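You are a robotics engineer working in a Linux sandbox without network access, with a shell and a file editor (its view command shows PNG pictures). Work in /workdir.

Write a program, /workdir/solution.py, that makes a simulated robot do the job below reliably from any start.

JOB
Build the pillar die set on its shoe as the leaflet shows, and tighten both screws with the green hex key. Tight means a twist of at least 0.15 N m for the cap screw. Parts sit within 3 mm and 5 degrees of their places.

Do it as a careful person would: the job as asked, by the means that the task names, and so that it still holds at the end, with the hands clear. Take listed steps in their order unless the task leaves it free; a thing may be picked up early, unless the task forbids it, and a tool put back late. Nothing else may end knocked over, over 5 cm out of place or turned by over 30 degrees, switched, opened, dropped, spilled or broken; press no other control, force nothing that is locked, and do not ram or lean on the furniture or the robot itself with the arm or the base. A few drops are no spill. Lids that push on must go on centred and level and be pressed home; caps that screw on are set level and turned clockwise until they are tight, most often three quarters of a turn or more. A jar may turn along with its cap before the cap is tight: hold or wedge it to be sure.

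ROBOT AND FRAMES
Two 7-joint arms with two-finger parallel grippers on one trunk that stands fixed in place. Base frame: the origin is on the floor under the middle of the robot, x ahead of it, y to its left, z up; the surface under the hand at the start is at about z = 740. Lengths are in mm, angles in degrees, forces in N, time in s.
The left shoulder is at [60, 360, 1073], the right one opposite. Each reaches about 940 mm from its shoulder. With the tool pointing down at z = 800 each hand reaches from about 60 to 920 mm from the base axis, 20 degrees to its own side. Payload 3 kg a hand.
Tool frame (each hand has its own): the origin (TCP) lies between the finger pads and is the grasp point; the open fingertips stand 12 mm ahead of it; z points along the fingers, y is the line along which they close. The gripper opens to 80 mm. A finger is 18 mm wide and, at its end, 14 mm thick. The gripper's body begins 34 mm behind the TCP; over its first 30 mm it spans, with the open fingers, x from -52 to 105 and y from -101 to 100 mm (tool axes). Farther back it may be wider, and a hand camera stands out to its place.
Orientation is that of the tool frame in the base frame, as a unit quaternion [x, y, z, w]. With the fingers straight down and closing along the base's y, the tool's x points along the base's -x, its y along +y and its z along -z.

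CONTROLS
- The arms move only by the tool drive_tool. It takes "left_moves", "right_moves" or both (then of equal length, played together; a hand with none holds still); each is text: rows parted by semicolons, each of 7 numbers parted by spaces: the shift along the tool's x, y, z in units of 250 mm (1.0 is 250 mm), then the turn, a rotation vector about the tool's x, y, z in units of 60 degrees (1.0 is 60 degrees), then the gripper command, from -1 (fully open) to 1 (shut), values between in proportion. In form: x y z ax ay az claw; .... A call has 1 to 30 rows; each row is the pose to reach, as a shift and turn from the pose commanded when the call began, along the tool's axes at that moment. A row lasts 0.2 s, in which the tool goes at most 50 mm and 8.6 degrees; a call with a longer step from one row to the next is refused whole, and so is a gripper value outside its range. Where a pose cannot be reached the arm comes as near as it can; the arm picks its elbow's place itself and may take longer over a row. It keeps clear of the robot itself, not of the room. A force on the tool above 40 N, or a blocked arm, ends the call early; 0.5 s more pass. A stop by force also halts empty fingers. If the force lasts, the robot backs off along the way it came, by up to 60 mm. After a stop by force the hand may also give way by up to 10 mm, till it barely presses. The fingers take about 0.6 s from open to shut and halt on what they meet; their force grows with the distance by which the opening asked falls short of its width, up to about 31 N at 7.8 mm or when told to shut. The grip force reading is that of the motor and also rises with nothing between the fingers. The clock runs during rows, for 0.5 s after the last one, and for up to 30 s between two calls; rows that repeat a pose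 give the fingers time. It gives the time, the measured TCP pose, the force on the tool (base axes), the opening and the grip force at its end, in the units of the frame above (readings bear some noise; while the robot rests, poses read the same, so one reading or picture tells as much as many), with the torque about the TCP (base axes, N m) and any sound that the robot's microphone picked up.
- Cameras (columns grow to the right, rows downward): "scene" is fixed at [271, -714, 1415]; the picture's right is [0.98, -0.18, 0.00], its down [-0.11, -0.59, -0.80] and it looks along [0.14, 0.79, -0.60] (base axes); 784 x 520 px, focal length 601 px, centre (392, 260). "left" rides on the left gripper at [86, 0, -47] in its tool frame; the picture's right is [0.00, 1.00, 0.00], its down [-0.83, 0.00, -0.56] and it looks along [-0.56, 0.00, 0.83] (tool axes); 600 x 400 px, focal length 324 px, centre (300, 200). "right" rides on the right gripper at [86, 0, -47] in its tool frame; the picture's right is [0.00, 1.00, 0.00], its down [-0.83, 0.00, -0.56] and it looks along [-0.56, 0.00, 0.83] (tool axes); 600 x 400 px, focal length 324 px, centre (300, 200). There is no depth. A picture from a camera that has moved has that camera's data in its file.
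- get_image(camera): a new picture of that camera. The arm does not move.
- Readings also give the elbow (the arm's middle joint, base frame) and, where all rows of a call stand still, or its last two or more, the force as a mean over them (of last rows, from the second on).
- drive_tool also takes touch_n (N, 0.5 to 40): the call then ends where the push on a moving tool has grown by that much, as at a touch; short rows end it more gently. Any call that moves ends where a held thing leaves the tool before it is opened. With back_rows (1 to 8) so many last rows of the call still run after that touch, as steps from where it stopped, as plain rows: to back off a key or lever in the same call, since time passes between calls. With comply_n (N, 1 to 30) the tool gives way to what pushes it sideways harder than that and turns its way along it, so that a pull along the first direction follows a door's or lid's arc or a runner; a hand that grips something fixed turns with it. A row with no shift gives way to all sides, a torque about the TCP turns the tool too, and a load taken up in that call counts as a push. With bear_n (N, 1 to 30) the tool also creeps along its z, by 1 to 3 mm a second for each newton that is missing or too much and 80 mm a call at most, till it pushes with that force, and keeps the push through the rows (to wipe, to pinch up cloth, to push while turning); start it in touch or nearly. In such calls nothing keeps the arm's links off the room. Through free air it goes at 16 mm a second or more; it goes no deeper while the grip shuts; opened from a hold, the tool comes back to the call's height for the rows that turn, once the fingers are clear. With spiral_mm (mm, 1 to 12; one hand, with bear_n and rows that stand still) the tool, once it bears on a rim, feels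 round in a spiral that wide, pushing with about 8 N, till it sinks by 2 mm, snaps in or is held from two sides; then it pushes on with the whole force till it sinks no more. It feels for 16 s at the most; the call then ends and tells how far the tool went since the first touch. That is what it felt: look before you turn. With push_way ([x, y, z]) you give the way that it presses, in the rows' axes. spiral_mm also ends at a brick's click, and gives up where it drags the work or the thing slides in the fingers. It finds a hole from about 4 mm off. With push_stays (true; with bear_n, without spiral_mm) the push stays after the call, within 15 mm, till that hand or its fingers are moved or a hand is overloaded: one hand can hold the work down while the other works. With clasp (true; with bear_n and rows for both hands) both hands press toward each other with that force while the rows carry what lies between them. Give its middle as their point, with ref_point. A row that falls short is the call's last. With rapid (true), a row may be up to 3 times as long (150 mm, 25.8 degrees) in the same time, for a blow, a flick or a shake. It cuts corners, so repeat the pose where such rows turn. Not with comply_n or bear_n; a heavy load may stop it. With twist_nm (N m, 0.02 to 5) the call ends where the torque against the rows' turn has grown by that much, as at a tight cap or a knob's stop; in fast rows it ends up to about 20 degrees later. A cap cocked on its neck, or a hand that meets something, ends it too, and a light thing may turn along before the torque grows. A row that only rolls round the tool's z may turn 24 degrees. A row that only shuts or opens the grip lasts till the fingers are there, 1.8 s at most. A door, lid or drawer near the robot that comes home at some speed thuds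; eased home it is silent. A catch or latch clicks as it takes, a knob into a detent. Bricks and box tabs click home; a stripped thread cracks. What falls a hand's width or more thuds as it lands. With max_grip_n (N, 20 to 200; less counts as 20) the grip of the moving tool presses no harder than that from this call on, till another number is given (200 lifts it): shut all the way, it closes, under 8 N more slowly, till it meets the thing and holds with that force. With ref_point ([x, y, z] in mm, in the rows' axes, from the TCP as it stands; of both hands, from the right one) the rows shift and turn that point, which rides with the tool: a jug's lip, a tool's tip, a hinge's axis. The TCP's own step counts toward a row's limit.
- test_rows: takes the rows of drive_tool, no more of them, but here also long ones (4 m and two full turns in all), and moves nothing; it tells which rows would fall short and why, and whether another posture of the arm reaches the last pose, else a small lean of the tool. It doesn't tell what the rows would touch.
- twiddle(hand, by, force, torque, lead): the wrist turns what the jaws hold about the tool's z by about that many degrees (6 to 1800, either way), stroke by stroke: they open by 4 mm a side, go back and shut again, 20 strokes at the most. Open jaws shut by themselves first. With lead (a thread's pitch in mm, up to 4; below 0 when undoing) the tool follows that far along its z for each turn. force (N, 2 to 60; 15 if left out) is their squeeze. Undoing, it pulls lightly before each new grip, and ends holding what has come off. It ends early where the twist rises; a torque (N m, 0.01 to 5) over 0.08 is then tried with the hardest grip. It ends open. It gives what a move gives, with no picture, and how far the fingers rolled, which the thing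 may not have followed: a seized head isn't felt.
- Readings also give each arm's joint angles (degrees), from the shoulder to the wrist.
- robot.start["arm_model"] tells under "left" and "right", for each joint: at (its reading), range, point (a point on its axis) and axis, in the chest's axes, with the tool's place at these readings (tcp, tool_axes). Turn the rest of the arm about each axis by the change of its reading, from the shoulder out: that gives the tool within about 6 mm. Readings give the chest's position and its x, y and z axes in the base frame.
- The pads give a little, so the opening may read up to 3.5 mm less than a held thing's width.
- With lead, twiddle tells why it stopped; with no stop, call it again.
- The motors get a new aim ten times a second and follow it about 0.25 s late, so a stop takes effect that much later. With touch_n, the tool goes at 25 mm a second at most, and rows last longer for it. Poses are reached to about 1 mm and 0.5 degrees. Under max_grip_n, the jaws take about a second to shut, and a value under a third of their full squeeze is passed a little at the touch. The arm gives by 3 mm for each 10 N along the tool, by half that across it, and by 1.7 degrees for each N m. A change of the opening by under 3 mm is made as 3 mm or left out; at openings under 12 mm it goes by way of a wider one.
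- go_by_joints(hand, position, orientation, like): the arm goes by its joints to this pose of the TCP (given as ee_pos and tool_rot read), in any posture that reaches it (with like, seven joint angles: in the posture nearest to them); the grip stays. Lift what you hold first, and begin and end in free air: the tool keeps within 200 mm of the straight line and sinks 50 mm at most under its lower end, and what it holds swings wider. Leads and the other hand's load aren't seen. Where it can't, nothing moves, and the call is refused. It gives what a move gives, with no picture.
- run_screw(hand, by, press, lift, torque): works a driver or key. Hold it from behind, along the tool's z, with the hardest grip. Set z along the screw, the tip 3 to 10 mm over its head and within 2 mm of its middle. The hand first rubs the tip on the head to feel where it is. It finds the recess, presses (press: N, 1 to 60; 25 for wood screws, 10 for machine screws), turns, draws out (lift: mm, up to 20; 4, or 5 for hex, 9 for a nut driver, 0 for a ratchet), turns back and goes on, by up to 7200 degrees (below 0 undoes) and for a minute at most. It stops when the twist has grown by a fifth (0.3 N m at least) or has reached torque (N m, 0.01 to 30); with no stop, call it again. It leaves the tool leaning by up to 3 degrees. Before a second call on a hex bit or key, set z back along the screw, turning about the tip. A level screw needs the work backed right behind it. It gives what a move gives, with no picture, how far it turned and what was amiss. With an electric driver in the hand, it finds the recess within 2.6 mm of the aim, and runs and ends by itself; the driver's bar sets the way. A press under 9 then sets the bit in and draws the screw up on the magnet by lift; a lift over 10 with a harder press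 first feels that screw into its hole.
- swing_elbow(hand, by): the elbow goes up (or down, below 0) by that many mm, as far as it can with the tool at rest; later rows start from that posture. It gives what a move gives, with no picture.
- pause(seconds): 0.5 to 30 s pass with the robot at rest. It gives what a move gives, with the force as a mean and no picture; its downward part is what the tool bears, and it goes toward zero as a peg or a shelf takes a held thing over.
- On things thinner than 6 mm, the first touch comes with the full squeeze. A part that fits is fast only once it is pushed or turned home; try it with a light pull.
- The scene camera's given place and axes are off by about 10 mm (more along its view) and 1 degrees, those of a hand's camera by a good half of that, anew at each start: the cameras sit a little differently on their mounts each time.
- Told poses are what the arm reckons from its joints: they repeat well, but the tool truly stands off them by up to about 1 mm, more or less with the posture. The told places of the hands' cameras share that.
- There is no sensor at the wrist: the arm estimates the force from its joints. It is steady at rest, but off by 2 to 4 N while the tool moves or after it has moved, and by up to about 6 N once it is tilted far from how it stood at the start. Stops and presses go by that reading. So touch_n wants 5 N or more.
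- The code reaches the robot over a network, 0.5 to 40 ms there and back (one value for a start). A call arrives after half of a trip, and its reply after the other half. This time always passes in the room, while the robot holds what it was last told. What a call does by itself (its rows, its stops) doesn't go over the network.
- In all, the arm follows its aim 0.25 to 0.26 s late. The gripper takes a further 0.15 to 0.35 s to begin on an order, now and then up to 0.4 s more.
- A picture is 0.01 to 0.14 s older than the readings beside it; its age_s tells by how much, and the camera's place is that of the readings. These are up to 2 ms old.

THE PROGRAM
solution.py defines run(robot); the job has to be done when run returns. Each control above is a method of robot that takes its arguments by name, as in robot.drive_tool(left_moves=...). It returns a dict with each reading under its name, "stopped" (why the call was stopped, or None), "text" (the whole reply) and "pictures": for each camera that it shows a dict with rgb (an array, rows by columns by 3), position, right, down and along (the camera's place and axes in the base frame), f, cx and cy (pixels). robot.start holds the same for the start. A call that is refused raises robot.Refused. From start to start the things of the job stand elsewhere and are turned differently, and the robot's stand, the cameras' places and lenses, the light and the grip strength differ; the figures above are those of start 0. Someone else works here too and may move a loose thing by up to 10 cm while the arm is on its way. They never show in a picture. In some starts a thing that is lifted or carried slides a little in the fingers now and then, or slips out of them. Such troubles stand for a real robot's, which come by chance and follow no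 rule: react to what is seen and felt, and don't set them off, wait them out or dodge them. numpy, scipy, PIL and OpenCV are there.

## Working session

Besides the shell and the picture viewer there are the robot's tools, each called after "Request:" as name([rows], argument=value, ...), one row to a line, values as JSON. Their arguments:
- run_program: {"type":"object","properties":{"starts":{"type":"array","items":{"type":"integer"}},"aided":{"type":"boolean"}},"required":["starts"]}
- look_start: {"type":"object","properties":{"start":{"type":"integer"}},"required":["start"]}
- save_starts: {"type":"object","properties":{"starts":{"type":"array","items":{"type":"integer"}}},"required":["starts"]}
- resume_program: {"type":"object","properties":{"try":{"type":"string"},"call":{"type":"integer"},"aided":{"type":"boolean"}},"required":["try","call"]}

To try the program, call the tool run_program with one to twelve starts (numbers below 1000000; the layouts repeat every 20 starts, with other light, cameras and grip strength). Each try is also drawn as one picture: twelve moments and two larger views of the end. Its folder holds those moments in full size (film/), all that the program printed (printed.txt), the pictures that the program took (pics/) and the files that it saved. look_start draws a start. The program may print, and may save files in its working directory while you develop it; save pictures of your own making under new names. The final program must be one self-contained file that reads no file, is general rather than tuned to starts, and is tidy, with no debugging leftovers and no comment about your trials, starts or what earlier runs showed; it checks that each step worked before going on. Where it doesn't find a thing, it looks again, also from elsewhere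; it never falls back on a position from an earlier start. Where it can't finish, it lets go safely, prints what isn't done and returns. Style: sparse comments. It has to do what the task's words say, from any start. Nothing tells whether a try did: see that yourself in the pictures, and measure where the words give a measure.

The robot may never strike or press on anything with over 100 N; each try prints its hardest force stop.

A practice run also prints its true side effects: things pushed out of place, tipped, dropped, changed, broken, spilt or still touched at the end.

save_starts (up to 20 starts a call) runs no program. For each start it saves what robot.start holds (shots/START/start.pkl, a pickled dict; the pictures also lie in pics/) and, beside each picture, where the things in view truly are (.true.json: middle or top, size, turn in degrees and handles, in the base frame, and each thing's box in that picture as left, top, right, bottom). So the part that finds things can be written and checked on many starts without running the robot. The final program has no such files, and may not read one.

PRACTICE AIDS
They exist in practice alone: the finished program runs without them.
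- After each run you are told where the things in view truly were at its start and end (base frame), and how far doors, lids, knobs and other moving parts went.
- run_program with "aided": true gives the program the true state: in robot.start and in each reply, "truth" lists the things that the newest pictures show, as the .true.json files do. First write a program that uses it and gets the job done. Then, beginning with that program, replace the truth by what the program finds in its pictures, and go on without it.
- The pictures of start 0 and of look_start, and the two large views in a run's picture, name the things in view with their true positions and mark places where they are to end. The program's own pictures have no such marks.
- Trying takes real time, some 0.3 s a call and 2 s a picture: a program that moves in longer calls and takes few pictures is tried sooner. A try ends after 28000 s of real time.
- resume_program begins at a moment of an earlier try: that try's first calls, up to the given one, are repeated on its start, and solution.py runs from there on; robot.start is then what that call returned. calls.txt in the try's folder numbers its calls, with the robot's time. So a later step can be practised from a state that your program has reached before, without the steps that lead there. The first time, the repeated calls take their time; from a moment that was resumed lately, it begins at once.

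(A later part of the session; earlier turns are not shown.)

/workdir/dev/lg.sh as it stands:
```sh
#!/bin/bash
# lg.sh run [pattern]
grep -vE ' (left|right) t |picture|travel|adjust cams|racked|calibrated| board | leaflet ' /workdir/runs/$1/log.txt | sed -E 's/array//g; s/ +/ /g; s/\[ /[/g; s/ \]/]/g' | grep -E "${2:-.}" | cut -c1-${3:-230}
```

```bash
cd /workdir/dev && ./lg.sh 019_start108 . 260 | tail -60
```

```text
 252.4 c112 gauged [0.57, 0.62] [0.87 -0.18 -0.62 0.32 -1. 0.11] [-0.01, 0.81] [95, 298]
 260.0 c115 lowered dowel on the right to 33.4 aim 33.5 F [-1.2 -1. 1.9] off [0.44 0.18]
 268.9 c123 confirm dowel on the right 0.59 [-25.42 -26.52 30.29] lean [-0.52 0.01] yaw -0.0 profile [(30, 0.59), (32, 0.53), (37, 0.5), (39, 0.48), (43, 0.46)]
 269.0 c123 refit []
 269.0 c123 CHECKPOINT 123 die plate
 269.9 c123 PLAN die plate [-126.14 224.02 6.1] 0.0 fit 1.5 l g0.7 w52 pick 1.3 -0/ -70 o66 place 0.3 0/ -90 [-25 0 28] t0
 279.7 c129 sighted die plate 0.73 [-0.22 0.26 0.99 -0.49 -0.12 0.07] 31
 288.6 c133 gripped die plate want 52 got 51.8 off [0.39 -0.63 0.1]
 292.2 c134 NO WAY left [55.6 24.5 -42.2 147.6 -128.1 -21.6 76.3] [-25.82 -0.25 87.6] [25.07 18.16 17.18 135.16 -10.96 28.14 -39.19] 2
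 296.5 c135 NO WAY left [55.6 24.5 -42.2 147.6 -128.1 -21.6 76.3] [-25.82 -0.25 87.6] [25.07 18.16 17.18 135.16 -10.96 28.14 -39.19] 1
 301.5 c138 NO WAY left [82. 8.9 -63. 143.6 -164.4 -32.8 116.9] [-25.82 -0.25 87.6] [25.07 18.16 17.18 135.16 -10.96 28.14 -39.19] 0
 301.5 c138 TROUBLE the left arm has no way there
 303.1 c139 NO WAY left [82. 8.9 -63. 143.6 -164.4 -32.8 116.9] [-87.39 193.39 46.6] [4.15 8.48 18.27 164.19 -15.89 8.02 68.05] 2
 304.0 c140 NO WAY left [82. 8.9 -63. 143.6 -164.4 -32.8 116.9] [-87.39 193.39 46.6] [4.15 8.48 18.27 164.19 -15.89 8.02 68.05] 1
 307.7 c143 NO WAY left [85.6 8.5 -67.1 143.9 -164.4 -32.6 117.2] [-87.39 193.39 46.6] [4.15 8.48 18.27 164.19 -15.89 8.02 68.05] 0
 309.5 c144 NO WAY left [85.6 8.5 -67.1 143.9 -164.4 -32.6 117.2] [-87.28 195.03 46.6] [3.46 8.43 18.68 164.2 -15.99 8.24 37.87] 2
 310.7 c145 NO WAY left [85.6 8.5 -67.1 143.9 -164.4 -32.6 117.2] [-87.28 195.03 46.6] [3.46 8.43 18.68 164.2 -15.99 8.24 37.87] 1
 313.8 c148 NO WAY left [86.2 8. -68.6 144. -164.1 -32.8 116.6] [-87.28 195.03 46.6] [3.46 8.43 18.68 164.2 -15.99 8.24 37.87] 0
 315.7 c149 NO WAY left [86.2 8. -68.6 144. -164.1 -32.8 116.6] [-87.28 197.03 46.6] [2.85 8.37 18.91 164.35 -16.22 8.18 37.73] 2
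 316.9 c150 NO WAY left [86.2 8. -68.6 144. -164.1 -32.8 116.6] [-87.28 197.03 46.6] [2.85 8.37 18.91 164.35 -16.22 8.18 37.73] 1
 320.5 c153 NO WAY left [89.8 7.9 -72.5 144.1 -164.4 -32.7 117.] [-87.28 197.03 46.6] [2.85 8.37 18.91 164.35 -16.22 8.18 37.73] 0
 320.5 c153 Traceback (most recent call last):
 File "solution.py", line 2002, in build
 return self.insert(step, part, plan)
 ~~~~~~~~~~~^^^^^^^^^^^^^^^^^^
 File "solution.py", line 1834, in insert
 self.hover(arm, tool_at(step.entry + 20), plan.place)
 ~~~~~~~~~~^^^^^^^^^^^^^^^^^^^^^^^^^^^^^^^^^^^^^^^^^^^
 File "solution.py", line 1743, in hover
 ~~~~~~~~~~~~~~~~^^^^^^^^^^^^^^^^^^^^^^^^^^^^^^^^^^^^^
 ~~~~~~~~~~~^^^^^^^^^^^^^^^^^^^^^^^^^^^^^^^^^
 ~~~~~~~~~~~^^^^^^^^^^^^^^^^^^^^^^^^^^^^^^^^^
 raise Trouble(f'the {arm.side} arm has no way there')
<run_path>.Trouble: the left arm has no way there
During handling of the above exception, another exception occurred:
Traceback (most recent call last):
 File "solution.py", line 2227, in run
 job.carry_out()
 ~~~~~~~~~~~~~^^
 File "solution.py", line 2210, in carry_out
 self.fitter.build(step)
 ~~~~~~~~~~~~~~~~~^^^^^^
 File "solution.py", line 2009, in build
 self.recover()
 ~~~~~~~~~~~~^^
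 File "solution.py", line 1985, in recover
 raise Lost(f'there is no place to put the {arm.load.kind.name} down')
<run_path>.Lost: there is no place to put the die plate down
 321.9 c154 NO WAY left [89.8 7.9 -72.5 144.1 -164.4 -32.7 117.] [-87.28 199.03 46.6] [2.25 8.31 19.15 164.49 -16.46 8.12 37.6] 2
 323.1 c155 NO WAY left [89.8 7.9 -72.5 144.1 -164.4 -32.7 117.] [-87.28 199.03 46.6] [2.25 8.31 19.15 164.49 -16.46 8.12 37.6] 1
 326.9 c158 NO WAY left [91.3 7.9 -74.4 144.2 -164.2 -32.9 117.] [-87.28 199.03 46.6] [2.25 8.31 19.15 164.49 -16.46 8.12 37.6] 0
 328.2 c159 NO WAY left [91.3 7.9 -74.4 144.2 -164.2 -32.9 117.] [-87.28 201.03 46.6] [1.64 8.25 19.38 164.62 -16.69 8.06 37.46] 2
 329.4 c160 NO WAY left [91.3 7.9 -74.4 144.2 -164.2 -32.9 117.] [-87.28 201.03 46.6] [1.64 8.25 19.38 164.62 -16.69 8.06 37.46] 1
 332.8 c163 NO WAY left [91. 7.9 -74.3 144.1 -164.2 -32.9 116.8] [-87.28 201.03 46.6] [1.64 8.25 19.38 164.62 -16.69 8.06 37.46] 0
 334.5 c164 NO WAY left [91. 7.9 -74.3 144.1 -164.2 -32.9 116.8] [-87.28 202.03 46.6] [-1.31 8.41 21.55 164.57 -19.06 8.18 39.] 2
 335.5 c165 NO WAY left [91. 7.9 -74.3 144.1 -164.2 -32.9 116.8] [-87.28 202.03 46.6] [-1.31 8.41 21.55 164.57 -19.06 8.18 39.] 1
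 340.4 c168 NO WAY left [93.9 7.8 -77.3 144.4 -164.4 -32.6 117.3] [-87.28 202.03 46.6] [-1.31 8.41 21.55 164.57 -19.06 8.18 39.] 0
 341.2 c169 NO WAY left [93.9 7.8 -77.3 144.4 -164.4 -32.6 117.3] [2.42 304.07 278.61] [12.21 -22.97 -5.68 148.93 -2.48 53.82 9.] 2
 342.0 c170 NO WAY left [93.9 7.8 -77.3 144.4 -164.4 -32.6 117.3] [2.42 304.07 278.61] [12.21 -22.97 -5.68 148.93 -2.48 53.82 9.] 1
 345.4 c173 NO WAY left [93.7 7.8 -77.4 144.3 -164.4 -32.6 117.1] [2.42 304.07 278.61] [12.21 -22.97 -5.68 148.93 -2.48 53.82 9.] 0
```

```bash
cd /workdir/dev && cat src/00_head.py src/30_kin.py src/35_arm.py src/40_cell.py
```

```text
"""Builds the pillar die set on its shoe and tightens both cap screws with the hex key."""
import contextlib
import functools
import itertools
from dataclasses import dataclass, replace

import cv2
import numpy as np
from scipy.linalg import block_diag
from scipy.optimize import least_squares
from scipy.spatial import ConvexHull
from scipy.spatial.transform import Rotation

X, Y, Z = np.eye(3)


# ---------------------------------------------------------------- poses (4 x 4, mm and degrees)

def pose(p=(0, 0, 0), R=np.eye(3)):
    T = np.eye(4)
    T[:3, :3], T[:3, 3] = R, p
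    return T


def turn(axis, degrees):
    return pose(R=Rotation.from_rotvec(unit(axis) * degrees, degrees=True).as_matrix())


def unit(v):
    v = np.asarray(v, float)
    return v / np.maximum(np.linalg.norm(v, axis=-1, keepdims=True), 1e-12)


def inv(T):
    return pose(-T[:3, :3].T @ T[:3, 3], T[:3, :3].T)


def apply(T, points):
    return np.asarray(points, float) @ T[:3, :3].T + T[:3, 3]


def shifted(T, d):
    return pose(T[:3, 3] + d, T[:3, :3])


def nudged(T, twist):
    """T shifted by twist[:3] and turned about its own origin by twist[3:] (radians, outer axes)."""
    return pose(T[:3, 3] + twist[:3], Rotation.from_rotvec(twist[3:]).as_matrix() @ T[:3, :3])


def twist_between(A, B):
    return np.r_[B[:3, 3] - A[:3, 3], Rotation.from_matrix(B[:3, :3] @ A[:3, :3].T).as_rotvec()]


def gap(A, B):
    d = twist_between(A, B)
    return np.linalg.norm(d[:3]), np.degrees(np.linalg.norm(d[3:]))


def angle(a, b):
    return np.degrees(np.arccos(np.clip(unit(a) @ unit(b), -1, 1)))


def swing(a, b):
    """The smallest turn that takes direction a to direction b."""
    axis = np.cross(a, b)
    if np.linalg.norm(axis) < 1e-9:
        axis = np.cross(a, X if abs(unit(a)[0]) < 0.9 else Y)
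    return turn(axis, angle(a, b))


def heading(v):
    return np.degrees(np.arctan2(v[1], v[0]))


def cross(a, b):
    return np.stack([a[..., 1] * b[..., 2] - a[..., 2] * b[..., 1], a[..., 2] * b[..., 0] - a[..., 0] * b[..., 2],
                     a[..., 0] * b[..., 1] - a[..., 1] * b[..., 0]], -1)


def dot(a, b):
    return np.einsum('...i,...i', a, b)


DOWN = turn(Y, 180)


# ---------------------------------------------------------------- kinematics

def spin(axis, q):
    K = np.cross(np.eye(3), axis)
    q = np.asarray(q)[..., None, None]
    return np.eye(3) + np.sin(q) * K + (1 - np.cos(q)) * (K @ K)


def times(R, v):
    return np.einsum('...ij,...j->...i', R, v)


def one_axis(axis, p, q):
    return np.arctan2(dot(cross(p, q), axis), dot(p, q) - dot(p, axis) * dot(q, axis))


def two_axes(a, b, p, q, branch):
    """Angles about a and b, b first, that take p to q; nan where there are none."""
    c = a @ b
    u, v = (c * dot(p, b) - dot(q, a)) / (c * c - 1), (c * dot(q, a) - dot(p, b)) / (c * c - 1)
    square = (dot(p, p) - u * u - v * v - 2 * u * v * c) / (1 - c * c)
    w = branch * np.sqrt(np.where(square >= 0, square, np.nan))
    middle = u[..., None] * a + v[..., None] * b + w[..., None] * np.cross(a, b)
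    return one_axis(a, middle, q), one_axis(b, p, middle)


class Linkage:
    """One arm's joints in the base frame, with balls that cover its links."""

    def __init__(self, model, chest):
        self.rest = np.array(model['at'])
        self.low, self.high = np.array(model['range']).T
        self.points = apply(chest, model['point'])
        self.axes = unit(model['axis']) @ chest[:3, :3].T
        self.tool = chest @ pose(model['tcp'], Rotation.from_matrix(np.array(model['tool_axes']).T).as_matrix())
        shoulder, elbow, wrist = self.points[[0, 3, 4]]
        balls = [(2, shoulder + t * (self.points[2] - shoulder), 75) for t in (0, 0.4, 0.8)] + [(3, elbow, 95)]
        balls += [(4, wrist + t * self.axes[4] * np.sign((elbow - wrist) @ self.axes[4]), 68) for t in (100, 190, 280)]
        balls += [(5, wrist + t * self.axes[5], r) for t, r in ((-70, 60), (0, 62), (70, 60))]
        balls += [(6, apply(self.tool, [0, 0, -z]), r) for z, r in ((135, 52), (200, 55), (255, 52))]
        balls += [(7, apply(self.tool, p), r) for p, r in (((0, -70, -70), 48), ((0, 70, -70), 48), ((0, 0, -60), 56),
                                                           ((92, 0, -66), 26), ((0, -48, -8), 26), ((0, 48, -8), 26))]
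        self.ball_link, self.ball_at, self.ball_radius = (np.array(c) for c in zip(*balls))

    def frames(self, q):
        q = np.radians(np.asarray(q, float) - self.rest)
        R, t = np.broadcast_to(np.eye(3), q.shape[:-1] + (3, 3)), np.zeros(q.shape[:-1] + (3,))
        out = [(R, t)]
        for i in range(7):
            S = spin(self.axes[i], q[..., i])
            R, t = R @ S, t + times(R, self.points[i] - S @ self.points[i])
            out.append((R, t))
        return out

    def tool_poses(self, q):
        R, t = self.frames(q)[7]
        T = np.tile(np.eye(4), t.shape[:-1] + (1, 1))
        T[..., :3, :3], T[..., :3, 3] = R, t
        return T @ self.tool

    def balls(self, q):
        frames = self.frames(q)
        return np.stack([frames[k][0] @ p + frames[k][1] for k, p in zip(self.ball_link, self.ball_at)], -2)

    def postures(self, T):
        """A sample of all the joint angles that put the tool at T."""
        a, (shoulder, elbow, wrist, hand) = self.axes, self.points[[0, 3, 4, 6]]
        q7 = np.radians(np.repeat(np.arange(self.low[6] + 3, self.high[6] - 2, 2.5), 4) - self.rest[6])
        flip_wrist, flip_shoulder = np.resize([1, 1, -1, -1], len(q7)), np.resize([1, -1], len(q7))
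        whole, back = T @ inv(self.tool), spin(a[6], -q7)
        R, t = whole[:3, :3] @ back, apply(whole, hand - back @ hand)
        u, v = wrist - elbow, shoulder - elbow
        u, v = u - (u @ a[3]) * a[3], v - (v @ a[3]) * a[3]
        reach = R @ wrist + t - shoulder
        cosine = (u @ u + v @ v - dot(reach, reach)) / (2 * np.linalg.norm(u) * np.linalg.norm(v))
        folded = one_axis(a[3], u, v)
        q4 = folded - np.sign(folded) * np.arccos(np.where(np.abs(cosine) <= 1, cosine, np.nan))
        q5, q6 = two_axes(a[4], a[5], times(R.transpose(0, 2, 1), shoulder - t) - wrist,
                          spin(a[3], -q4) @ (shoulder - elbow) + elbow - wrist, flip_wrist)
        upper = R @ (spin(a[3], q4) @ spin(a[4], q5) @ spin(a[5], q6)).transpose(0, 2, 1)
        q1, q2 = two_axes(a[0], a[1], np.tile(a[2], (len(q7), 1)), upper @ a[2], flip_shoulder)
        q3 = one_axis(a[2], a[1], (spin(a[1], -q2) @ spin(a[0], -q1) @ upper) @ a[1])
        q = (np.degrees(np.c_[q1, q2, q3, q4, q5, q6, q7]) + self.rest - self.low) % 360 + self.low
        return q[(q <= self.high).all(1)]

    def follow(self, q, T):
        """The joint angles at which the arm, coming from q, puts the tool at T; None where it can't."""
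        for _ in range(30):
            frames = self.frames(q)
            tool = pose(*frames[7][::-1]) @ self.tool
            miss = twist_between(tool, T) * np.repeat([1, 300], 3)
            if np.linalg.norm(miss) < 1:
                return q
            R, t = (np.array(column) for column in zip(*frames[:7]))
            axes = times(R, self.axes)
            J = np.c_[cross(axes, tool[:3, 3] - times(R, self.points) - t), 300 * axes].T
            step = np.degrees(J.T @ np.linalg.solve(J @ J.T + 100 * np.eye(6), miss))
            q = np.clip(q + step * min(1, 12 / np.abs(step).max()), self.low + 3, self.high - 3)

    def strain(self, q):
        """Grows as joints near their ends, the arm straightens or the elbow leaves its place."""
        room = np.minimum(q - self.low, self.high - q)
        room[..., 3] = np.minimum(room[..., 3] * 2.5, q[..., 3] - 35)
        ends = (np.maximum(30 - room, 0) ** 2).sum(-1) / 300 + 100 * (room.min(-1) < 6)
        swung = (np.maximum(np.abs(q[..., [0, 2]]) - [70, 50], 0) ** 2).sum(-1) / 100
        return ends + swung + (q[..., 2] / 60) ** 2 + (q[..., 0] / 100) ** 2 + (q[..., 4] / 130) ** 2

# ---------------------------------------------------------------- one arm

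class Trouble(Exception):
    """Something went wrong that another try may mend."""


class Lost(Exception):
    """The job can't go on."""


class Arm:
    """Moves one arm and takes its pictures. Poses are in the bench frame, as this arm reckons it."""

    def __init__(self, robot, side):
        self.robot, self.side = robot, side
        self.sign = 1 if side == 'left' else -1
        self.linkage = Linkage(robot.start['arm_model'][side], pose(robot.start['chest position']))
        self.bench = pose([0, 0, TABLE_HEIGHT - TABLE])
        self.claw, self.load, self.parked, self.bound_for, self.aim = -1.0, None, False, [], np.eye(4)
        self.read(robot.start)
        self.home = self.told
        self.told_lens = inv(self.told) @ camera_pose(robot.start['pictures'][side])
        self.lens, self.gain = self.told_lens, np.ones(3)

    def read(self, reply):
        position, rotation, joints, force, self.width = (
            reply[f'{self.side}_{key}'] for key in ('ee_pos', 'tool_rot', 'joint angles', 'force', 'width'))
        self.told = pose(position, Rotation.from_quat(rotation).as_matrix())
        self.said, self.torque = reply['text'], reply[self.side + '_wrist_torque'][2]  # dev
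        self.joints, self.force = np.array(joints), np.array(force) @ self.bench[:3, :3]
        note(self.side, 't', reply['t'], 'at', self.tool[:3, 3], 'F', self.force, 'w', self.width, 'q', self.joints.round(), reply['stopped'] or '')  # dev
        if self.load and (self.width < 2.5 or 'left the tool' in (reply['stopped'] or '')):
            part, self.load = self.load, None
            part.last = self.tool @ part.in_hand
            raise Trouble(f'the {part.kind.name} slipped out')
        return reply

    @property
    def tool(self):
        return inv(self.bench) @ self.told

    def balls(self, joints=None):
        return apply(inv(self.bench), self.linkage.balls(self.joints if joints is None else joints))

    def postures(self, T):
        return self.linkage.postures(self.bench @ T)

    def follow(self, joints, T):
        return self.linkage.follow(joints, self.bench @ T)

    def gripper(self):
        return [(HAND, self.tool)] + [(FINGER, self.tool @ F) for F in finger_poses(self.width + 5.5 * bool(self.load))]

    def rows(self, rows, **options):
        text = ';'.join(' '.join(f'{v:.5f}' for v in row) for row in rows)
        try:
            return self.read(self.robot.drive_tool(**{self.side + '_moves': text}, **options))
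        except self.robot.Refused as refusal:
            raise Trouble(f'a move was refused: {refusal}') from refusal

    def steadied(self):
        """The tool's pose, with the scatter of its last arrival halved."""
        mm, degrees = gap(self.tool, self.aim)
        return nudged(self.tool, twist_between(self.tool, self.aim) / 2) if mm < 1.2 and degrees < 0.7 else self.tool

    def move(self, goal, step=40.0, **options):
        """Goes straight to the goal in rows of step mm; gives the reason where it was stopped."""
        while True:
            here, self.aim = self.steadied(), goal
            d = twist_between(np.eye(4), inv(here) @ goal)
            d[3:] = np.degrees(d[3:])
            n = int(np.ceil(max(np.linalg.norm(d[:3]) / step, np.linalg.norm(d[3:]) / 8, 1)))
            shares = np.arange(1, min(n, 29) + 1) / n
            rows = [[*d[:3] * s / 250, *d[3:] * s / 60, self.claw] for s in [*shares, shares[-1]]]
            stopped = self.rows(rows, **options)['stopped']
            if stopped or n < 30 or gap(self.tool, goal)[0] > np.linalg.norm(d[:3]) - step:
                return stopped

    def shift(self, d, step=40.0, **options):
        return self.move(shifted(self.tool, d), step, **options)

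    def roll(self, degrees, step, pivot, **options):
        """Rolls the tool about its z through the pivot. Long rows are allowed only while the TCP hardly moves."""
        step = min(step, max(np.degrees(1.7 / max(np.hypot(*pivot[:2]), 1)), 8.4))
        n = int(max(np.ceil(abs(degrees) / step), 1))
        rows = [[0, 0, 0, 0, 0, degrees * k / n / 60, self.claw] for k in range(1, min(n, 30) + 1)]
        stopped = self.rows(rows, ref_point=pivot.tolist(), **options)['stopped']
        return stopped if stopped or n <= 30 else self.roll(degrees * (n - 30) / n, step, pivot, **options)

    def feel_for_hole(self, force, radius):
        self.rows([[0] * 6 + [self.claw]] * 2, bear_n=force, spiral_mm=radius, push_way=(-self.tool[2, :3]).tolist())

    def go(self, goal, joints):
        T = self.bench @ goal
        return self.read(self.robot.go_by_joints(
            hand=self.side, position=T[:3, 3].tolist(), like=np.asarray(joints).tolist(),
            orientation=Rotation.from_matrix(T[:3, :3]).as_quat().tolist()))['stopped']

    def jaws(self, width, **options):
        self.claw = float(np.clip(1 - width / 40, -1, 1))
        self.rows([[0] * 6 + [self.claw]], **options)

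    def rest(self, seconds=0.5):
        self.read(self.robot.pause(seconds=seconds))

    def view(self, screens=()):
        self.rest()
        picture = self.robot.get_image(camera=self.side)['pictures'][self.side]
        self.told = pose(self.told[:3, 3], (camera_pose(picture) @ inv(self.told_lens))[:3, :3])
        view = View(picture, self.tool @ self.lens, self.gripper()[1:] + list(screens))
        view.arm, view.told = self, self.told
        keep(view, picture)  # dev
        return view

    def aimed(self, target, distance, yaw, pitch):
        """The tool pose that puts the target in the middle of the picture."""
        R = turn(Z, yaw) @ turn(Y, pitch) @ DOWN
        return shifted(R, target - apply(R @ self.lens, distance * Z))
# ---------------------------------------------------------------- both arms in the room

def raised(T, level):
    return shifted(T, max(level - T[2, 3], 0) * Z)


def between(a, b):
    return np.linspace(a, b, int(np.abs(a - b).max() / 2.5) + 2)


class Cell:
    """Moves the arms clear of each other and of what is on the table."""

    def __init__(self, robot):
        self.robot = robot
        self.arms = Arm(robot, 'left'), Arm(robot, 'right')
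        self.mishaps = []
        self.relief = Relief([(Shape(block(2000, 2000, TABLE, 130), step=500), np.eye(4))])

    def other(self, arm):
        return self.arms[arm is self.arms[0]]

    def nearer(self, point):
        return self.arms[int(apply(self.arms[0].bench, point)[1] < 0)]

    def spacing(self, arm, joints):
        other = self.other(arm)
        theirs = other.balls(np.array([other.joints, *other.bound_for]))
        apart = np.linalg.norm(arm.balls(joints)[..., None, None, :] - theirs, axis=-1)
        return (apart - arm.linkage.ball_radius[:, None, None] - other.linkage.ball_radius).min((-1, -2, -3))

    def links_clear(self, arm, joints):
        links = np.flatnonzero((arm.linkage.ball_link >= 4) & (arm.linkage.ball_link <= 6))
        return self.relief.headroom(arm.balls(joints)[..., links, :] - np.outer(arm.linkage.ball_radius[links], 0.8 * Z), 30) > 0

    def posture(self, arm, T, beside=False, moving=1.0):
        """The easiest joint angles for that pose and their cost; beside keeps off the other arm as it stands."""
        q = arm.postures(T)
        cost = arm.linkage.strain(q) + moving * np.abs(q - arm.joints).max(1, initial=0) / 150
        q, cost = q[np.argsort(cost)[:16]], np.sort(cost)[:16]
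        if len(q):
            cost = np.where(self.links_clear(arm, q), cost, np.inf)
            if beside:
                cost = np.where(self.spacing(arm, q) > 20, cost, np.inf)
        return (q[cost.argmin()], cost.min()) if len(q) and cost.min() < 100 else (None, np.inf)

    def misgivings(self, arm, T):
        """A cost for tool poses like those at which something has gone wrong."""
        return sum(3 * np.exp(-np.sum(np.divide(gap(T, bad), (15, 25)) ** 2)) for which, bad in self.mishaps if which is arm)

    def path_clear(self, arm, path):
        points = np.vstack([HAND_SKIN[::5]] + [apply(F, FINGER.corners) for F in finger_poses(arm.width)]
                           + ([apply(arm.load.in_hand, arm.load.kind.skin[::3])] if arm.load else []))
        tools = inv(arm.bench) @ arm.linkage.tool_poses(path)
        points = points @ tools[:, :3, :3].transpose(0, 2, 1) + tools[:, None, :3, 3]
        return self.relief.headroom(points, 20).min() > 18 and self.links_clear(arm, path).all()

    def route(self, arm, goal, joints):
        for level in (-np.inf, *range(80, 440, 25)):
            start, end = raised(arm.tool, level), raised(goal, level)
            first, last = arm.follow(arm.joints, start), arm.follow(joints, end)
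            if first is not None and last is not None and self.path_clear(arm, between(first, last)):
                whole = np.vstack([between(arm.joints, first), between(first, last), between(last, joints)])
                return start, end, last, self.spacing(arm, whole).min()

    def travel(self, arm, goal, joints=None, remedies=None):
        """Takes the tool through free air to above the goal, and down to it. Where there is no way, it tries the remedies in turn."""
        joints = self.posture(arm, goal)[0] if joints is None else joints
        remedies = (self.make_way, self.unwind) if remedies is None else remedies
        if joints is not None and (route := self.route(arm, goal, joints)):
            start, end, last, spacing = route
            note('travel', arm.side, goal[:3, 3], 'level', start[2, 3].round(), end[2, 3].round(), 'spacing', spacing.round(), joints.round())  # dev
            if spacing < 10:
                self.make_way(arm)
            arm.parked = False
            with contextlib.suppress(self.robot.Refused):
                if gap(arm.tool, start)[0] > 2 and arm.move(start) or arm.go(end, last) or gap(arm.tool, goal)[0] > 2 and arm.move(goal, 30):
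                    arm.shift(40 * Z)
                    raise Trouble(f'the {arm.side} arm was stopped on its way')
                return
        note('NO WAY', arm.side, arm.joints, goal[:3, 3], joints, len(remedies))  # dev
        if joints is None or not remedies:
            raise Trouble(f'the {arm.side} arm has no way there')
        remedies[0](arm)
        self.travel(arm, goal, joints, remedies[1:])

    def make_way(self, arm):
        self.park(self.other(arm))

    def unwind(self, arm):
        """Goes up and then straight out to the arm's own side, which lets the elbow come back to its place."""
        if not arm.move(raised(arm.tool, 260)):
            arm.move(inv(arm.bench) @ shifted(DOWN, [500, 520 * arm.sign, 1080]))

    def park(self, arm):
        if not arm.parked:
            arm.parked = True
            self.travel(arm, inv(arm.bench) @ shifted(DOWN, [400, 560 * arm.sign, 1080]), remedies=[self.unwind])
            arm.parked = True

    def withdraw(self):
        for arm in self.arms:
            with contextlib.suppress(Trouble):
                self.travel(arm, inv(arm.bench) @ arm.home)

    def vantages(self, arm, points, distances, earlier, things, pitches, partner):
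        """Poses from which the arm's camera sees the points, unlike the earlier views; the best first."""
        target, options = points.mean(0), []
        for distance, yaw, pitch in itertools.product(distances, range(-180, 180, 20), pitches):
            T = arm.aimed(target, distance, yaw, pitch)
            camera = T @ arm.lens
            if self.relief.headroom(apply(T, np.vstack([HAND_SKIN[::5], [[0, -54, 12], [0, 54, 12]]])), 20) < 20:
                continue
            joints, cost = self.posture(arm, T, beside=bool(partner))
            if joints is not None:
                hidden = np.zeros(len(points), bool)
                for shape, place in things:
                    hidden |= shape.hides(apply(inv(place), camera[:3, 3]), apply(inv(place), points))
                cost += 12 * hidden.mean() + 0.3 * (pitch < 0) + (distance - distances[0]) / 30
                cost += sum(4 * np.exp(-(angle(v.eye - target, camera[:3, 3] - target) / 28) ** 2)
                            + 2 * np.exp(-(gap(v.camera, camera)[1] / 55) ** 2) for v in earlier)
                if partner:
                    cost += 7 * np.exp(-(camera[:3, 2] @ partner.tool[:3, 1] / 0.55) ** 2)
                options.append((cost, T, joints))
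        return sorted(options, key=first)

    def look(self, arm, points, distances, earlier=(), things=(), pitches=(0, 16, 32), partner=None):
        """A list of one view of the points, or of none. A partner stays where it is, and is seen across its jaws."""
        for _, T, joints in self.vantages(arm, points, distances, earlier, things, pitches, partner)[:10]:
            route = self.route(arm, T, joints)
            if route is None or partner and route[3] < 10:
                continue
            try:
                self.travel(arm, T, joints, [] if partner else [self.make_way])
            except Trouble:
                continue
            return [arm.view(self.other(arm).gripper())]
        return []
```

```bash
cd /workdir/dev && cat src/46_plan.py src/48_steps.py
```

```text
# ---------------------------------------------------------------- choosing grips

ACROSS, ALONG, AXIAL = turn(Z, 90) @ DOWN, DOWN, turn(X, 90) @ DOWN

# Where the pads may take a part: the way they close, the middle between them, the width, a cost.
SITES = {
    DOWEL: [(ALONG, z * Z, 10, 0) for z in (17, 11, 0)],
    PILLAR: [(ALONG, z * Z, 16, 0) for z in (46, 34, 18, 0)],
    DIE_PLATE: [(ACROSS, y * Y, 52, abs(y) / 12) for y in (0, -16, 16)] + [(AXIAL, 18 * X, 12, 3)],
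    BUTTON: [(ALONG, z * Z, 21.6, 0) for z in (6, 0)] + [(AXIAL, 0 * Z, 20, 3)],
    BRIDGE: [(ACROSS, [0, y, 5.6], 28, abs(y) / 20) for y in (0, -14, 14, -27, 27)] + [(ALONG, 5.6 * Z, 76, 1.5)]
            + [(ALONG, -3 * Z, 73.5, 2)] + [(AXIAL, y * Y, 18, 3) for y in (-27, 27)],
    SPRING: [(ALONG, z * Z, 30, 0) for z in (19, 12, 0)] + [(AXIAL, 0 * Z, 50, 3)],
    BUSH: [(ALONG, z * Z, 23.6, 0) for z in (10, 4)] + [(ALONG, -12.5 * Z, 30.5, 1.5), (AXIAL, 0 * Z, 30, 3)],
    TOP_PLATE: [(ACROSS, y * Y, 52, abs(y) / 8) for y in (0, -16, 16)] + [(AXIAL, 18 * X, 14, 3)],
    PUNCH: [(ALONG, 18.2 * Z, 17.8, 0), (ALONG, 0 * Z, 11.6, 0.5), (ALONG, -8 * Z, 11.6, 1), (AXIAL, 0 * Z, 45, 3)],
    SHANK_PLATE: [(ACROSS, [0, y, -12], 30, abs(y) / 14) for y in (0, -20, 20)] + [(ALONG, -12 * Z, 76, 2.5)]
                 + [(way, 9 * Z, 20, 1.5) for way in (ACROSS, ALONG)],
    SCREW: [(ALONG, 10 * Z, 12.9, 0), (ALONG, -6 * Z, 7.2, 2), (AXIAL, 0 * Z, 28, 3)],
    KEY: [(ACROSS, 42.4 * Z, 16, 0), (ALONG, 42.4 * Z, 71, 1), (ALONG, 8 * Z, 6.4, 2)],
}
OFFSETS = (0, 2), (0, 6.5), (0, 9), (0, 12.5), (0, 14), (-5, 5), (5, 5), (-6, 8), (6, 8), (-7, 10), (7, 10)
PAD = np.array([(x, 0, z) for x in np.arange(-8.5, 9) for z in np.arange(-7.5, 12)])
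FINGERTIPS = FINGER_SKIN[FINGER_SKIN[:, 2] > -35]


@dataclass
class Grip:
    """The tool's pose in the part's frame. The jaws may come down aside of it and push the part over as they close."""
    tool: np.ndarray
    width: float
    cost: float
    aside: float = 0


@dataclass
class Reach:
    """A way for an arm to stand at a part: the tool's pose, the part's, the joints, and how far the jaws may open."""
    cost: float
    tool: np.ndarray = None
    part: np.ndarray = None
    joints: np.ndarray = None
    opening: float = 0


@dataclass
class Plan:
    cost: float
    arm: Arm = None
    grip: Grip = None
    pick: Reach = None
    place: Reach = None


def fingers_at(width):
    return np.vstack([apply(F, FINGERTIPS) for F in finger_poses(width)])


def spread(poses, points):
    return points @ poses[:, :3, :3].transpose(0, 2, 1) + poses[:, None, :3, 3]


@functools.cache
def grips(kind):
    found = []
    for way, point, width, cost in SITES[kind]:
        for roll, (x, z) in itertools.product(range(-180, 180, 6), OFFSETS):
            T = shifted(way, point) @ turn(Y, roll) @ pose([-x, 0, -z])
            distances = np.max([kind.shape.distance(apply(T, PAD + side * width / 2 * Y)) for side in (-1, 1)], axis=0)
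            touch = PAD[distances < max(distances.min(), 0) + 0.12]
            span = np.linalg.norm(np.ptp(touch, axis=0)) if distances.min() < 0.8 else 0
            if (span > 5.5 and kind.shape.distance(apply(T, fingers_at(width))).min() > -0.6
                    and kind.shape.distance(apply(T, HAND_SKIN[HAND_SKIN[:, 2] > -115])).min() > 4):
                lever = np.linalg.norm(apply(T, touch.mean(0)) - kind.weight_at)
                depth = np.minimum(9 - np.abs(touch[:, 0]), 12 - touch[:, 2]).max()
                found.append(Grip(T, width, cost + 14 / span + 4 / depth - 0.5 + abs(touch[:, 0].mean()) / 8 + 0.2 * lever / span))
    return found + [Grip(g.tool, g.width, g.cost + 2, aside) for g in found for aside in (-7, 7) if not kind.round and g.width < 56]


def pinches(kind, place):
    """Grips on any two opposite sides of a part as it lies; they serve to get it out of a tight place."""
    points, found = apply(place, skin(kind.shape, max(kind.shape.radius / 14, 1.2))), []
    low, high = points[:, 2].min(), points[:, 2].max()
    for yaw, tilt in itertools.product(range(0, 180, 10), (0, -12, 12, -26, 26)):
        R = turn(Z, yaw) @ turn(Y, tilt) @ DOWN
        for x, tips in itertools.product(np.linspace(-1, 1, 19) * (kind.shape.radius + 2), np.arange(high - 4, max(low, high - 20), -1.5)):
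            T = shifted(R, np.r_[place[:2, 3] + x * unit(R[:2, 0]), tips + 12 * -R[2, 2] + 9 * abs(R[2, 0])])
            local = apply(inv(T), points)
            outside = np.maximum(np.abs(local[:, 0]) - 9, local[:, 2] - 12)
            held = local[outside < -1]
            width = np.ptp(held[:, 1]) if len(held) > 20 else 0
            if 5 < width < 72 and np.ptp(local[outside < 1, 1]) < width + 1.2:
                a, b = held[held[:, 1] < held[:, 1].min() + 0.6], held[held[:, 1] > held[:, 1].max() - 0.6]
                skew = np.maximum(np.maximum(a.min(0) - b.max(0), b.min(0) - a.max(0)), 0)[::2].max() / width
                middle = (a.mean(0) + b.mean(0)) / 2
                lever = np.linalg.norm(apply(T, middle)[:2] - apply(place, kind.weight_at)[:2])
                cost = 2 + 10 * skew + lever / 8 + 6 / max(12 - middle[2], 1) + 4 / max(9 - abs(middle[0]), 1)
                found += [Grip(inv(place) @ T @ pose(middle * Y) @ turn(Z, flip), width, cost) for flip in (0, 180) if skew < 0.25]
    return found


def tilt_cost(tools):
    tilt, slant = np.degrees(np.arccos(np.clip(-tools[..., 2, 2], -1, 1))), np.degrees(np.arcsin(np.abs(tools[..., 2, 1]).clip(0, 1)))
    return np.where((tilt < 62) & (slant < 32), (tilt / 36) ** 2 + (slant / 20) ** 2, np.inf)


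def crowding(relief, tools, width, aside):
    """For each tool pose, a cost for how little room the gripper has there, and the jaws' opening."""
    costs, openings = np.full((2, len(tools)), np.inf), np.zeros(len(tools))
    left = np.flatnonzero(relief.headroom(spread(tools, fingers_at(width)), 1) > 1.2)
    for penalty, play, beside in ((3.5, 2.5, 1), (1.2, 4, 2), (0, 7, 4)):
        opening = min(width + 2 * (play + abs(aside)), 80)
        left = left[relief.headroom(spread(tools[left], fingers_at(opening)), beside) > 1.2]
        costs[0, left], openings[left] = penalty, opening
    left = np.flatnonzero(openings)
    for penalty, beside, above in ((3.5, 4, 1.6), (1.2, 8, 4), (0, 11, 6)):
        left = left[relief.headroom(spread(tools[left], HAND_SKIN), beside) > above]
        costs[1, left] = penalty
    return 0.7 * costs.max(0) + 0.3 * costs.sum(0), openings


def reaches(cell, arms, relief, places, extra, grip, weight, bound, aside=0):
    """For each arm the cheapest way to hold the grip with the part at one of the places."""
    tools = places @ grip.tool @ pose(aside * Y)
    cost = extra + weight * tilt_cost(tools)
    some = np.flatnonzero(cost < bound)
    penalty, openings = crowding(relief, tools[some], grip.width, aside)
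    cost, best = cost[some] + penalty, {arm: Reach(bound) for arm in arms}
    for k, arm in itertools.product(np.argsort(cost)[:40], arms):
        if cost[k] + 0.3 < best[arm].cost:
            joints, strain = cell.posture(arm, tools[some[k]], moving=0.3)
            total = cost[k] + strain + cell.misgivings(arm, tools[some[k]])
            if total < best[arm].cost and (lifted := arm.follow(joints, raised(tools[some[k]], 200))) is not None:
                total += max(arm.linkage.strain(lifted).clip(max=12) - 4, 0)
                best[arm] = min(best[arm], Reach(total, tools[some[k]], places[some[k]], joints, openings[k]), key=lambda reach: reach.cost)
    return best


def plan_move(cell, relief, starts, choice, places, extra, bound, weight=1.3, spared=None):
    """The cheapest grip that takes a part from one of the starts to one of the places, each of which has an extra cost."""
    floors = [(g.cost + tilt_cost(starts @ g.tool).min(), (extra + weight * tilt_cost(places @ g.tool)).min(), g) for g in choice]
    best, idle = Plan(bound), [arm for arm in cell.arms if arm.load is None and arm is not spared]
    for to_pick, to_place, grip in sorted(floors, key=lambda floor: floor[0] + floor[1]):
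        if to_pick + to_place + 0.8 > best.cost:
            break
        picks = reaches(cell, idle, relief, starts, grip.cost, grip, 1, best.cost - to_place - 0.4, grip.aside)
        arms = [arm for arm in idle if picks[arm].tool is not None]
        if arms:
            for arm, place in reaches(cell, arms, relief, places, extra, grip, weight, best.cost - min(picks[a].cost for a in arms)).items():
                if place.tool is not None and picks[arm].cost + place.cost < best.cost:
                    best = Plan(picks[arm].cost + place.cost, arm, grip, picks[arm], place)
    return best if best.arm else None


def free_spots(relief, near, count=5):
    """Level places on the board with the most room round them."""
    flat = (relief.height == 0).astype(np.uint8)
    room = cv2.distanceTransform((relief.height <= 0).astype(np.uint8), cv2.DIST_L2, 5)
    x, y = np.mgrid[:flat.shape[0], :flat.shape[1]] + relief.ORIGIN[:, None, None]
    worth = (np.minimum(room, 70) - np.hypot(x - near[0], y - near[1]) / 25) * (cv2.distanceTransform(flat, cv2.DIST_L2, 5) > 42)
    spots = []
    while len(spots) < count and worth.max() > 0:
        spots.append(np.array([x.flat[worth.argmax()], y.flat[worth.argmax()], 0.0]))
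        worth[np.hypot(x - spots[-1][0], y - spots[-1][1]) < 35] = 0
    return spots


def grounded(kind, T):
    return pose(-Z * (kind.shape.corners @ T[2, :3]).min(), T[:3, :3])


def leaning(kind, rest):
    """Turns in which the part may be let go so that it comes to that rest, with their costs."""
    corners = apply(rest, kind.shape.corners)
    foot = corners[corners[:, 2] < corners[:, 2].min() + 0.3] - apply(rest, kind.weight_at)
    sides = (Y, foot[:, 0].max()), (-Y, -foot[:, 0].min()), (X, -foot[:, 1].min()), (-X, foot[:, 1].max())
    return [(rest, 0)] + [(turn(axis, lean) @ rest, lean / 8) for axis, side in sides for lean in (6, 12, 18)
                          if lean <= 0.45 * np.degrees(np.arctan2(side, -foot[0, 2]))]
# ---------------------------------------------------------------- the leaflet's steps

@dataclass(eq=False)
class Step:
    """A part goes into or over its guide. Entry and seat are heights of its centre; it may be let go up to drop above the seat."""
    kind: Kind
    guide: Kind
    y: float
    entry: float
    seat: float
    drop: float
    part: Part = None
    socket: float = 0
    tight: bool = False

    def __str__(self):
        return self.kind.name + (' on the left' if self.y > 0 else ' on the right' if self.y < 0 else '')


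def leaflet_steps():
    rows = ((DOWEL, None, DOWEL_Y, 44.5, 30.5, 6), (DIE_PLATE, DOWEL, 0, 59, 28, 6), (BUTTON, DIE_PLATE, 0, 44, 32, 6),
            (BRIDGE, DOWEL, 0, 62, 43, 6), (PILLAR, None, PILLAR_Y, 78, 59, 6), (SPRING, PILLAR, PILLAR_Y, 140, 47, 40),
            (BUSH, PILLAR, PILLAR_Y, 130, 87, 24), (TOP_PLATE, PILLAR, 0, 122, 85, 6), (PUNCH, TOP_PLATE, 0, 114.5, 78.5, 22),
            (SHANK_PLATE, TOP_PLATE, 0, 119.5, 111, 3), (SCREW, SHANK_PLATE, DOWEL_Y, 120, 105, 6))
    return [Step(kind, guide, side, *heights) for kind, guide, y, *heights in rows for side in sorted({y, -y}, reverse=True)]


HOLDER = Step(KEY, None, 0, 85, 66, 3)

# Costs: of the worst fitting that is tried, of a place from which a part can't be fitted, of the worst move at all.
DEAR, NO_NEARER, HOPELESS = 14, 24, 38
PUSH_GAP = 4


def at_height(T, z):
    return shifted(T, T[:3, 2] * (z - T[2, 3]) / T[2, 2])


def way_in(scene, step, z):
    """The part's pose, by its guides as they were measured, when its centre is at that height."""
    if step.kind is KEY:
        return at_height(RACK_SEATS[KEY][0], z)
    guides = [p.pose for p in scene.guides(step)] or [scene.shoe]
    if step.guide is None or not step.guide.round:
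        along = guides[0][:3, 1] * np.sign(guides[0][1, 1])
        return at_height(pose(guides[0][:3, 3] + step.y * along, swing(Y, along * [1, 1, 0])[:3, :3]), z)
    if len(guides) == 1:
        return at_height(pose(guides[0][:3, 3], swing(Z, guides[0][:3, 2])[:3, :3]), z)
    a, b = sorted((at_height(T, z + step.kind.bottom)[:3, 3] for T in guides), key=lambda p: p[1])
    return at_height(shifted(swing(Y, b - a), (a + b) / 2), z)


def plan_fitting(scene, step, relief, starts, bound):
    drops = np.linspace(0, step.drop, int(step.drop / 4) + 2)
    turns = [S for S in step.kind.symmetries() if S[2, 2] > 0]
    places = np.array([way_in(scene, step, step.seat + drop) @ S for drop in drops for S in turns])
    extra = np.repeat(drops * (0.05 + 0.9 / step.drop), len(turns))
    return plan_move(scene.cell, relief, alike(step.kind, starts), grips(step.kind), places, extra, bound)


def alike(kind, poses):
    return (np.reshape(poses, (-1, 1, 4, 4)) @ kind.symmetries()).reshape(-1, 4, 4)


def onward_costs(scene, step, relief, places):
    """What it would cost to fit the part from each of the places; inf where it has no room."""
    room = relief.headroom(spread(places, step.kind.skin), 8) > -0.5
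    costs = np.where(room, NO_NEARER, np.inf)
    plan = room.any() and plan_fitting(scene, step, relief, places[room][::5], DEAR)
    for k in np.flatnonzero(room) if plan else ():
        pick = reaches(scene.cell, [plan.arm], relief, alike(step.kind, places[k]), plan.grip.cost, plan.grip, 1, DEAR - plan.place.cost)
        if pick[plan.arm].tool is not None:
            costs[k] = pick[plan.arm].cost + plan.place.cost
    return costs


def plan_setting_down(scene, step, part, bound):
    """A move to a free place on the board from which the part is easier to fit. Its cost includes the fitting."""
    relief, kind, places, extra = scene.relief(part), part.kind, [], []
    frames = np.array([shifted(turn(Z, yaw), spot) for spot in free_spots(relief, part.pose[:3, 3]) for yaw in range(0, 360, 30)])
    start, present = max(itertools.product(alike(kind, part.pose), kind.rests), key=lambda pair: pair[0][2, :3] @ pair[1][2, :3])
    for rest in kind.rests if len(frames) else ():
        if rest is present or kind.steady(rest):
            onward = onward_costs(scene, step, relief, frames @ grounded(kind, rest))
            as_it_lies = [(rest @ swing(start[2, :3], rest[2, :3]), 2.5)] if rest is present else []
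            for T, cost in leaning(kind, rest) + as_it_lies:
                places.append(frames @ grounded(kind, T))
                extra.append(onward + cost + np.arange(len(frames)) / 100)
    if places:
        places, extra = np.concatenate(places), np.concatenate(extra)
        plan = plan_move(scene.cell, relief, alike(kind, start), grips(kind), places, extra, bound, 1)
        bound = plan.cost - 2 if plan else bound
        pinch = bound > DEAR and kind is not TOP_PLATE
        return pinch and plan_move(scene.cell, relief, start[None], pinches(kind, start), places, extra, bound, 1) or plan


def plan_getting_rid(scene, arm):
    """Where the arm can put down what it holds: at rest if the grip allows, else as it is held."""
    part, relief = arm.load, scene.cell.relief
    frames = np.array([shifted(turn(Z, yaw), spot) for spot in free_spots(relief, arm.tool[:3, 3]) for yaw in range(0, 360, 30)])
    turns = [(rest @ S, 0) for rest in part.kind.rests if part.kind.steady(rest) for S in part.kind.symmetries(30)]
    turns.append((arm.tool @ part.in_hand, 8))
    places = np.concatenate([frames @ shifted(grounded(part.kind, T), 2 * Z) for T, _ in turns]) if len(frames) else np.zeros((0, 4, 4))
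    grip, extra = Grip(inv(part.in_hand), arm.width, 0), np.repeat([cost for _, cost in turns], len(frames))
    place = reaches(scene.cell, [arm], relief, places, extra, grip, 1, 30)[arm]
    return None if place.tool is None else Plan(place.cost, arm, grip, None, place)


def grip_costs(kind, relief, T, shifts):
    """For each shift of a part, the cost of the easiest grip on it from straight above."""
    costs, offsets = np.full(len(shifts), float(DEAR)), np.array([pose(d) - pose() for d in shifts])
    for grip in (grip for grip in grips(kind) if not grip.aside):
        tools = T @ kind.symmetries(30) @ grip.tool
        for tool in tools[tools[:, 2, 2] < -0.997]:
            some = costs > grip.cost
            costs[some] = np.minimum(costs[some], grip.cost + crowding(relief, tool + offsets[some], grip.width, 0)[0])
    return costs


def push_starts(relief, points, middle, stroke):
    """The best tool poses from which the shut jaws slide the points by that stroke."""
    way, tips, strokes, options = turn(Z, heading(stroke)), fingers_at(0), np.outer(np.linspace(0, 1, 8), stroke), []
    local = apply(inv(way), points - middle * [1, 1, 0])
    for yaw, tilt, aside in itertools.product(range(0, 360, 15), (0, -9, 9), (0, -8, 8)):
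        R = turn(Z, yaw) @ turn(Y, tilt) @ DOWN
        ends = apply(R, tips[tips[:, 2] > -9])
        ahead = local[np.abs(local[:, 1] - aside) < ends[:, 1].max() - 2]
        T = shifted(way @ shifted(R, [ahead[:, 0].min(initial=0) - PUSH_GAP - ends[:, 0].max(), aside, 0]), middle * [1, 1, 0])
        T = shifted(T, Z * max(2 - relief.headroom(apply(T, tips) + strokes[:, None], 2).min(), local[:, 2].min() + 14 - T[2, 3]))
        met = np.mean(ahead[:, 2] > T[2, 3] + ends[:, 2].min() + 2) if len(ahead) else 0
        if met > 0.35 and relief.headroom(apply(T, HAND_SKIN) + strokes[:, None], 8).min() > 5:
            options.append((abs(tilt) / 10 + abs(aside) / 8 + abs(np.sin(np.radians(2 * yaw))) - 3 * met, T))
    return [T for _, T in sorted(options, key=first)[:6]]


def plan_push(scene, part):
    """A stroke of the shut jaws that slides a part with no room round it to a better place: the arm, its start, the shift."""
    relief, points = scene.relief(part), apply(part.pose, skin(part.kind.shape, 2.5))
    middle = apply(part.pose, part.kind.weight_at)
    strokes = np.array([length * turn(Z, heading(part.pose[:3, 1]) + yaw)[:3, 0]
                        for yaw in range(0, 360, 15) for length in (8, 11, 14, 17, 20, 24, 30, 42, 55)])
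    room = cv2.distanceTransform((relief.height < points[:, 2].max()).astype(np.uint8), cv2.DIST_L2, 5)
    costs = grip_costs(part.kind, relief, part.pose, strokes)
    costs -= np.minimum(room[tuple((middle[:2] + strokes[:, :2] - relief.ORIGIN).astype(int).T)], 70) / 15
    costs += 3 * (relief.at(middle + strokes, -10) < relief.at(middle) - 3)
    if not part.kind.round:
        costs += 5 * np.abs(np.sin(np.radians(2 * (heading(strokes.T) - heading(part.pose[:3, 1])))))
    for stroke in strokes[np.argsort(costs)]:
        if relief.headroom(points + np.outer(np.linspace(0, 1, 8), stroke)[:, None], -2).min() > -2.5:
            for T in push_starts(relief, points, middle, stroke):
                strain, arm = min(((scene.cell.posture(arm, T)[1], arm) for arm in scene.cell.arms), key=first)
                if strain < 6:
                    return arm, T, stroke


def plan_step(scene, step, parts):
    """Which of the parts to take and how, and whether that move fits it or only sets it down."""
    best, bound = None, DEAR
    for part in parts:
        plan = plan_fitting(scene, step, scene.relief(part), part.pose, bound)
        if plan:
            best, bound = (part, plan, True), plan.cost
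    bound = bound - 1.5 if best else HOPELESS
    for part in parts if bound > 6 else ():
        plan = plan_setting_down(scene, step, part, bound)
        if plan:
            best, bound = (part, plan, False), plan.cost
    return best
```

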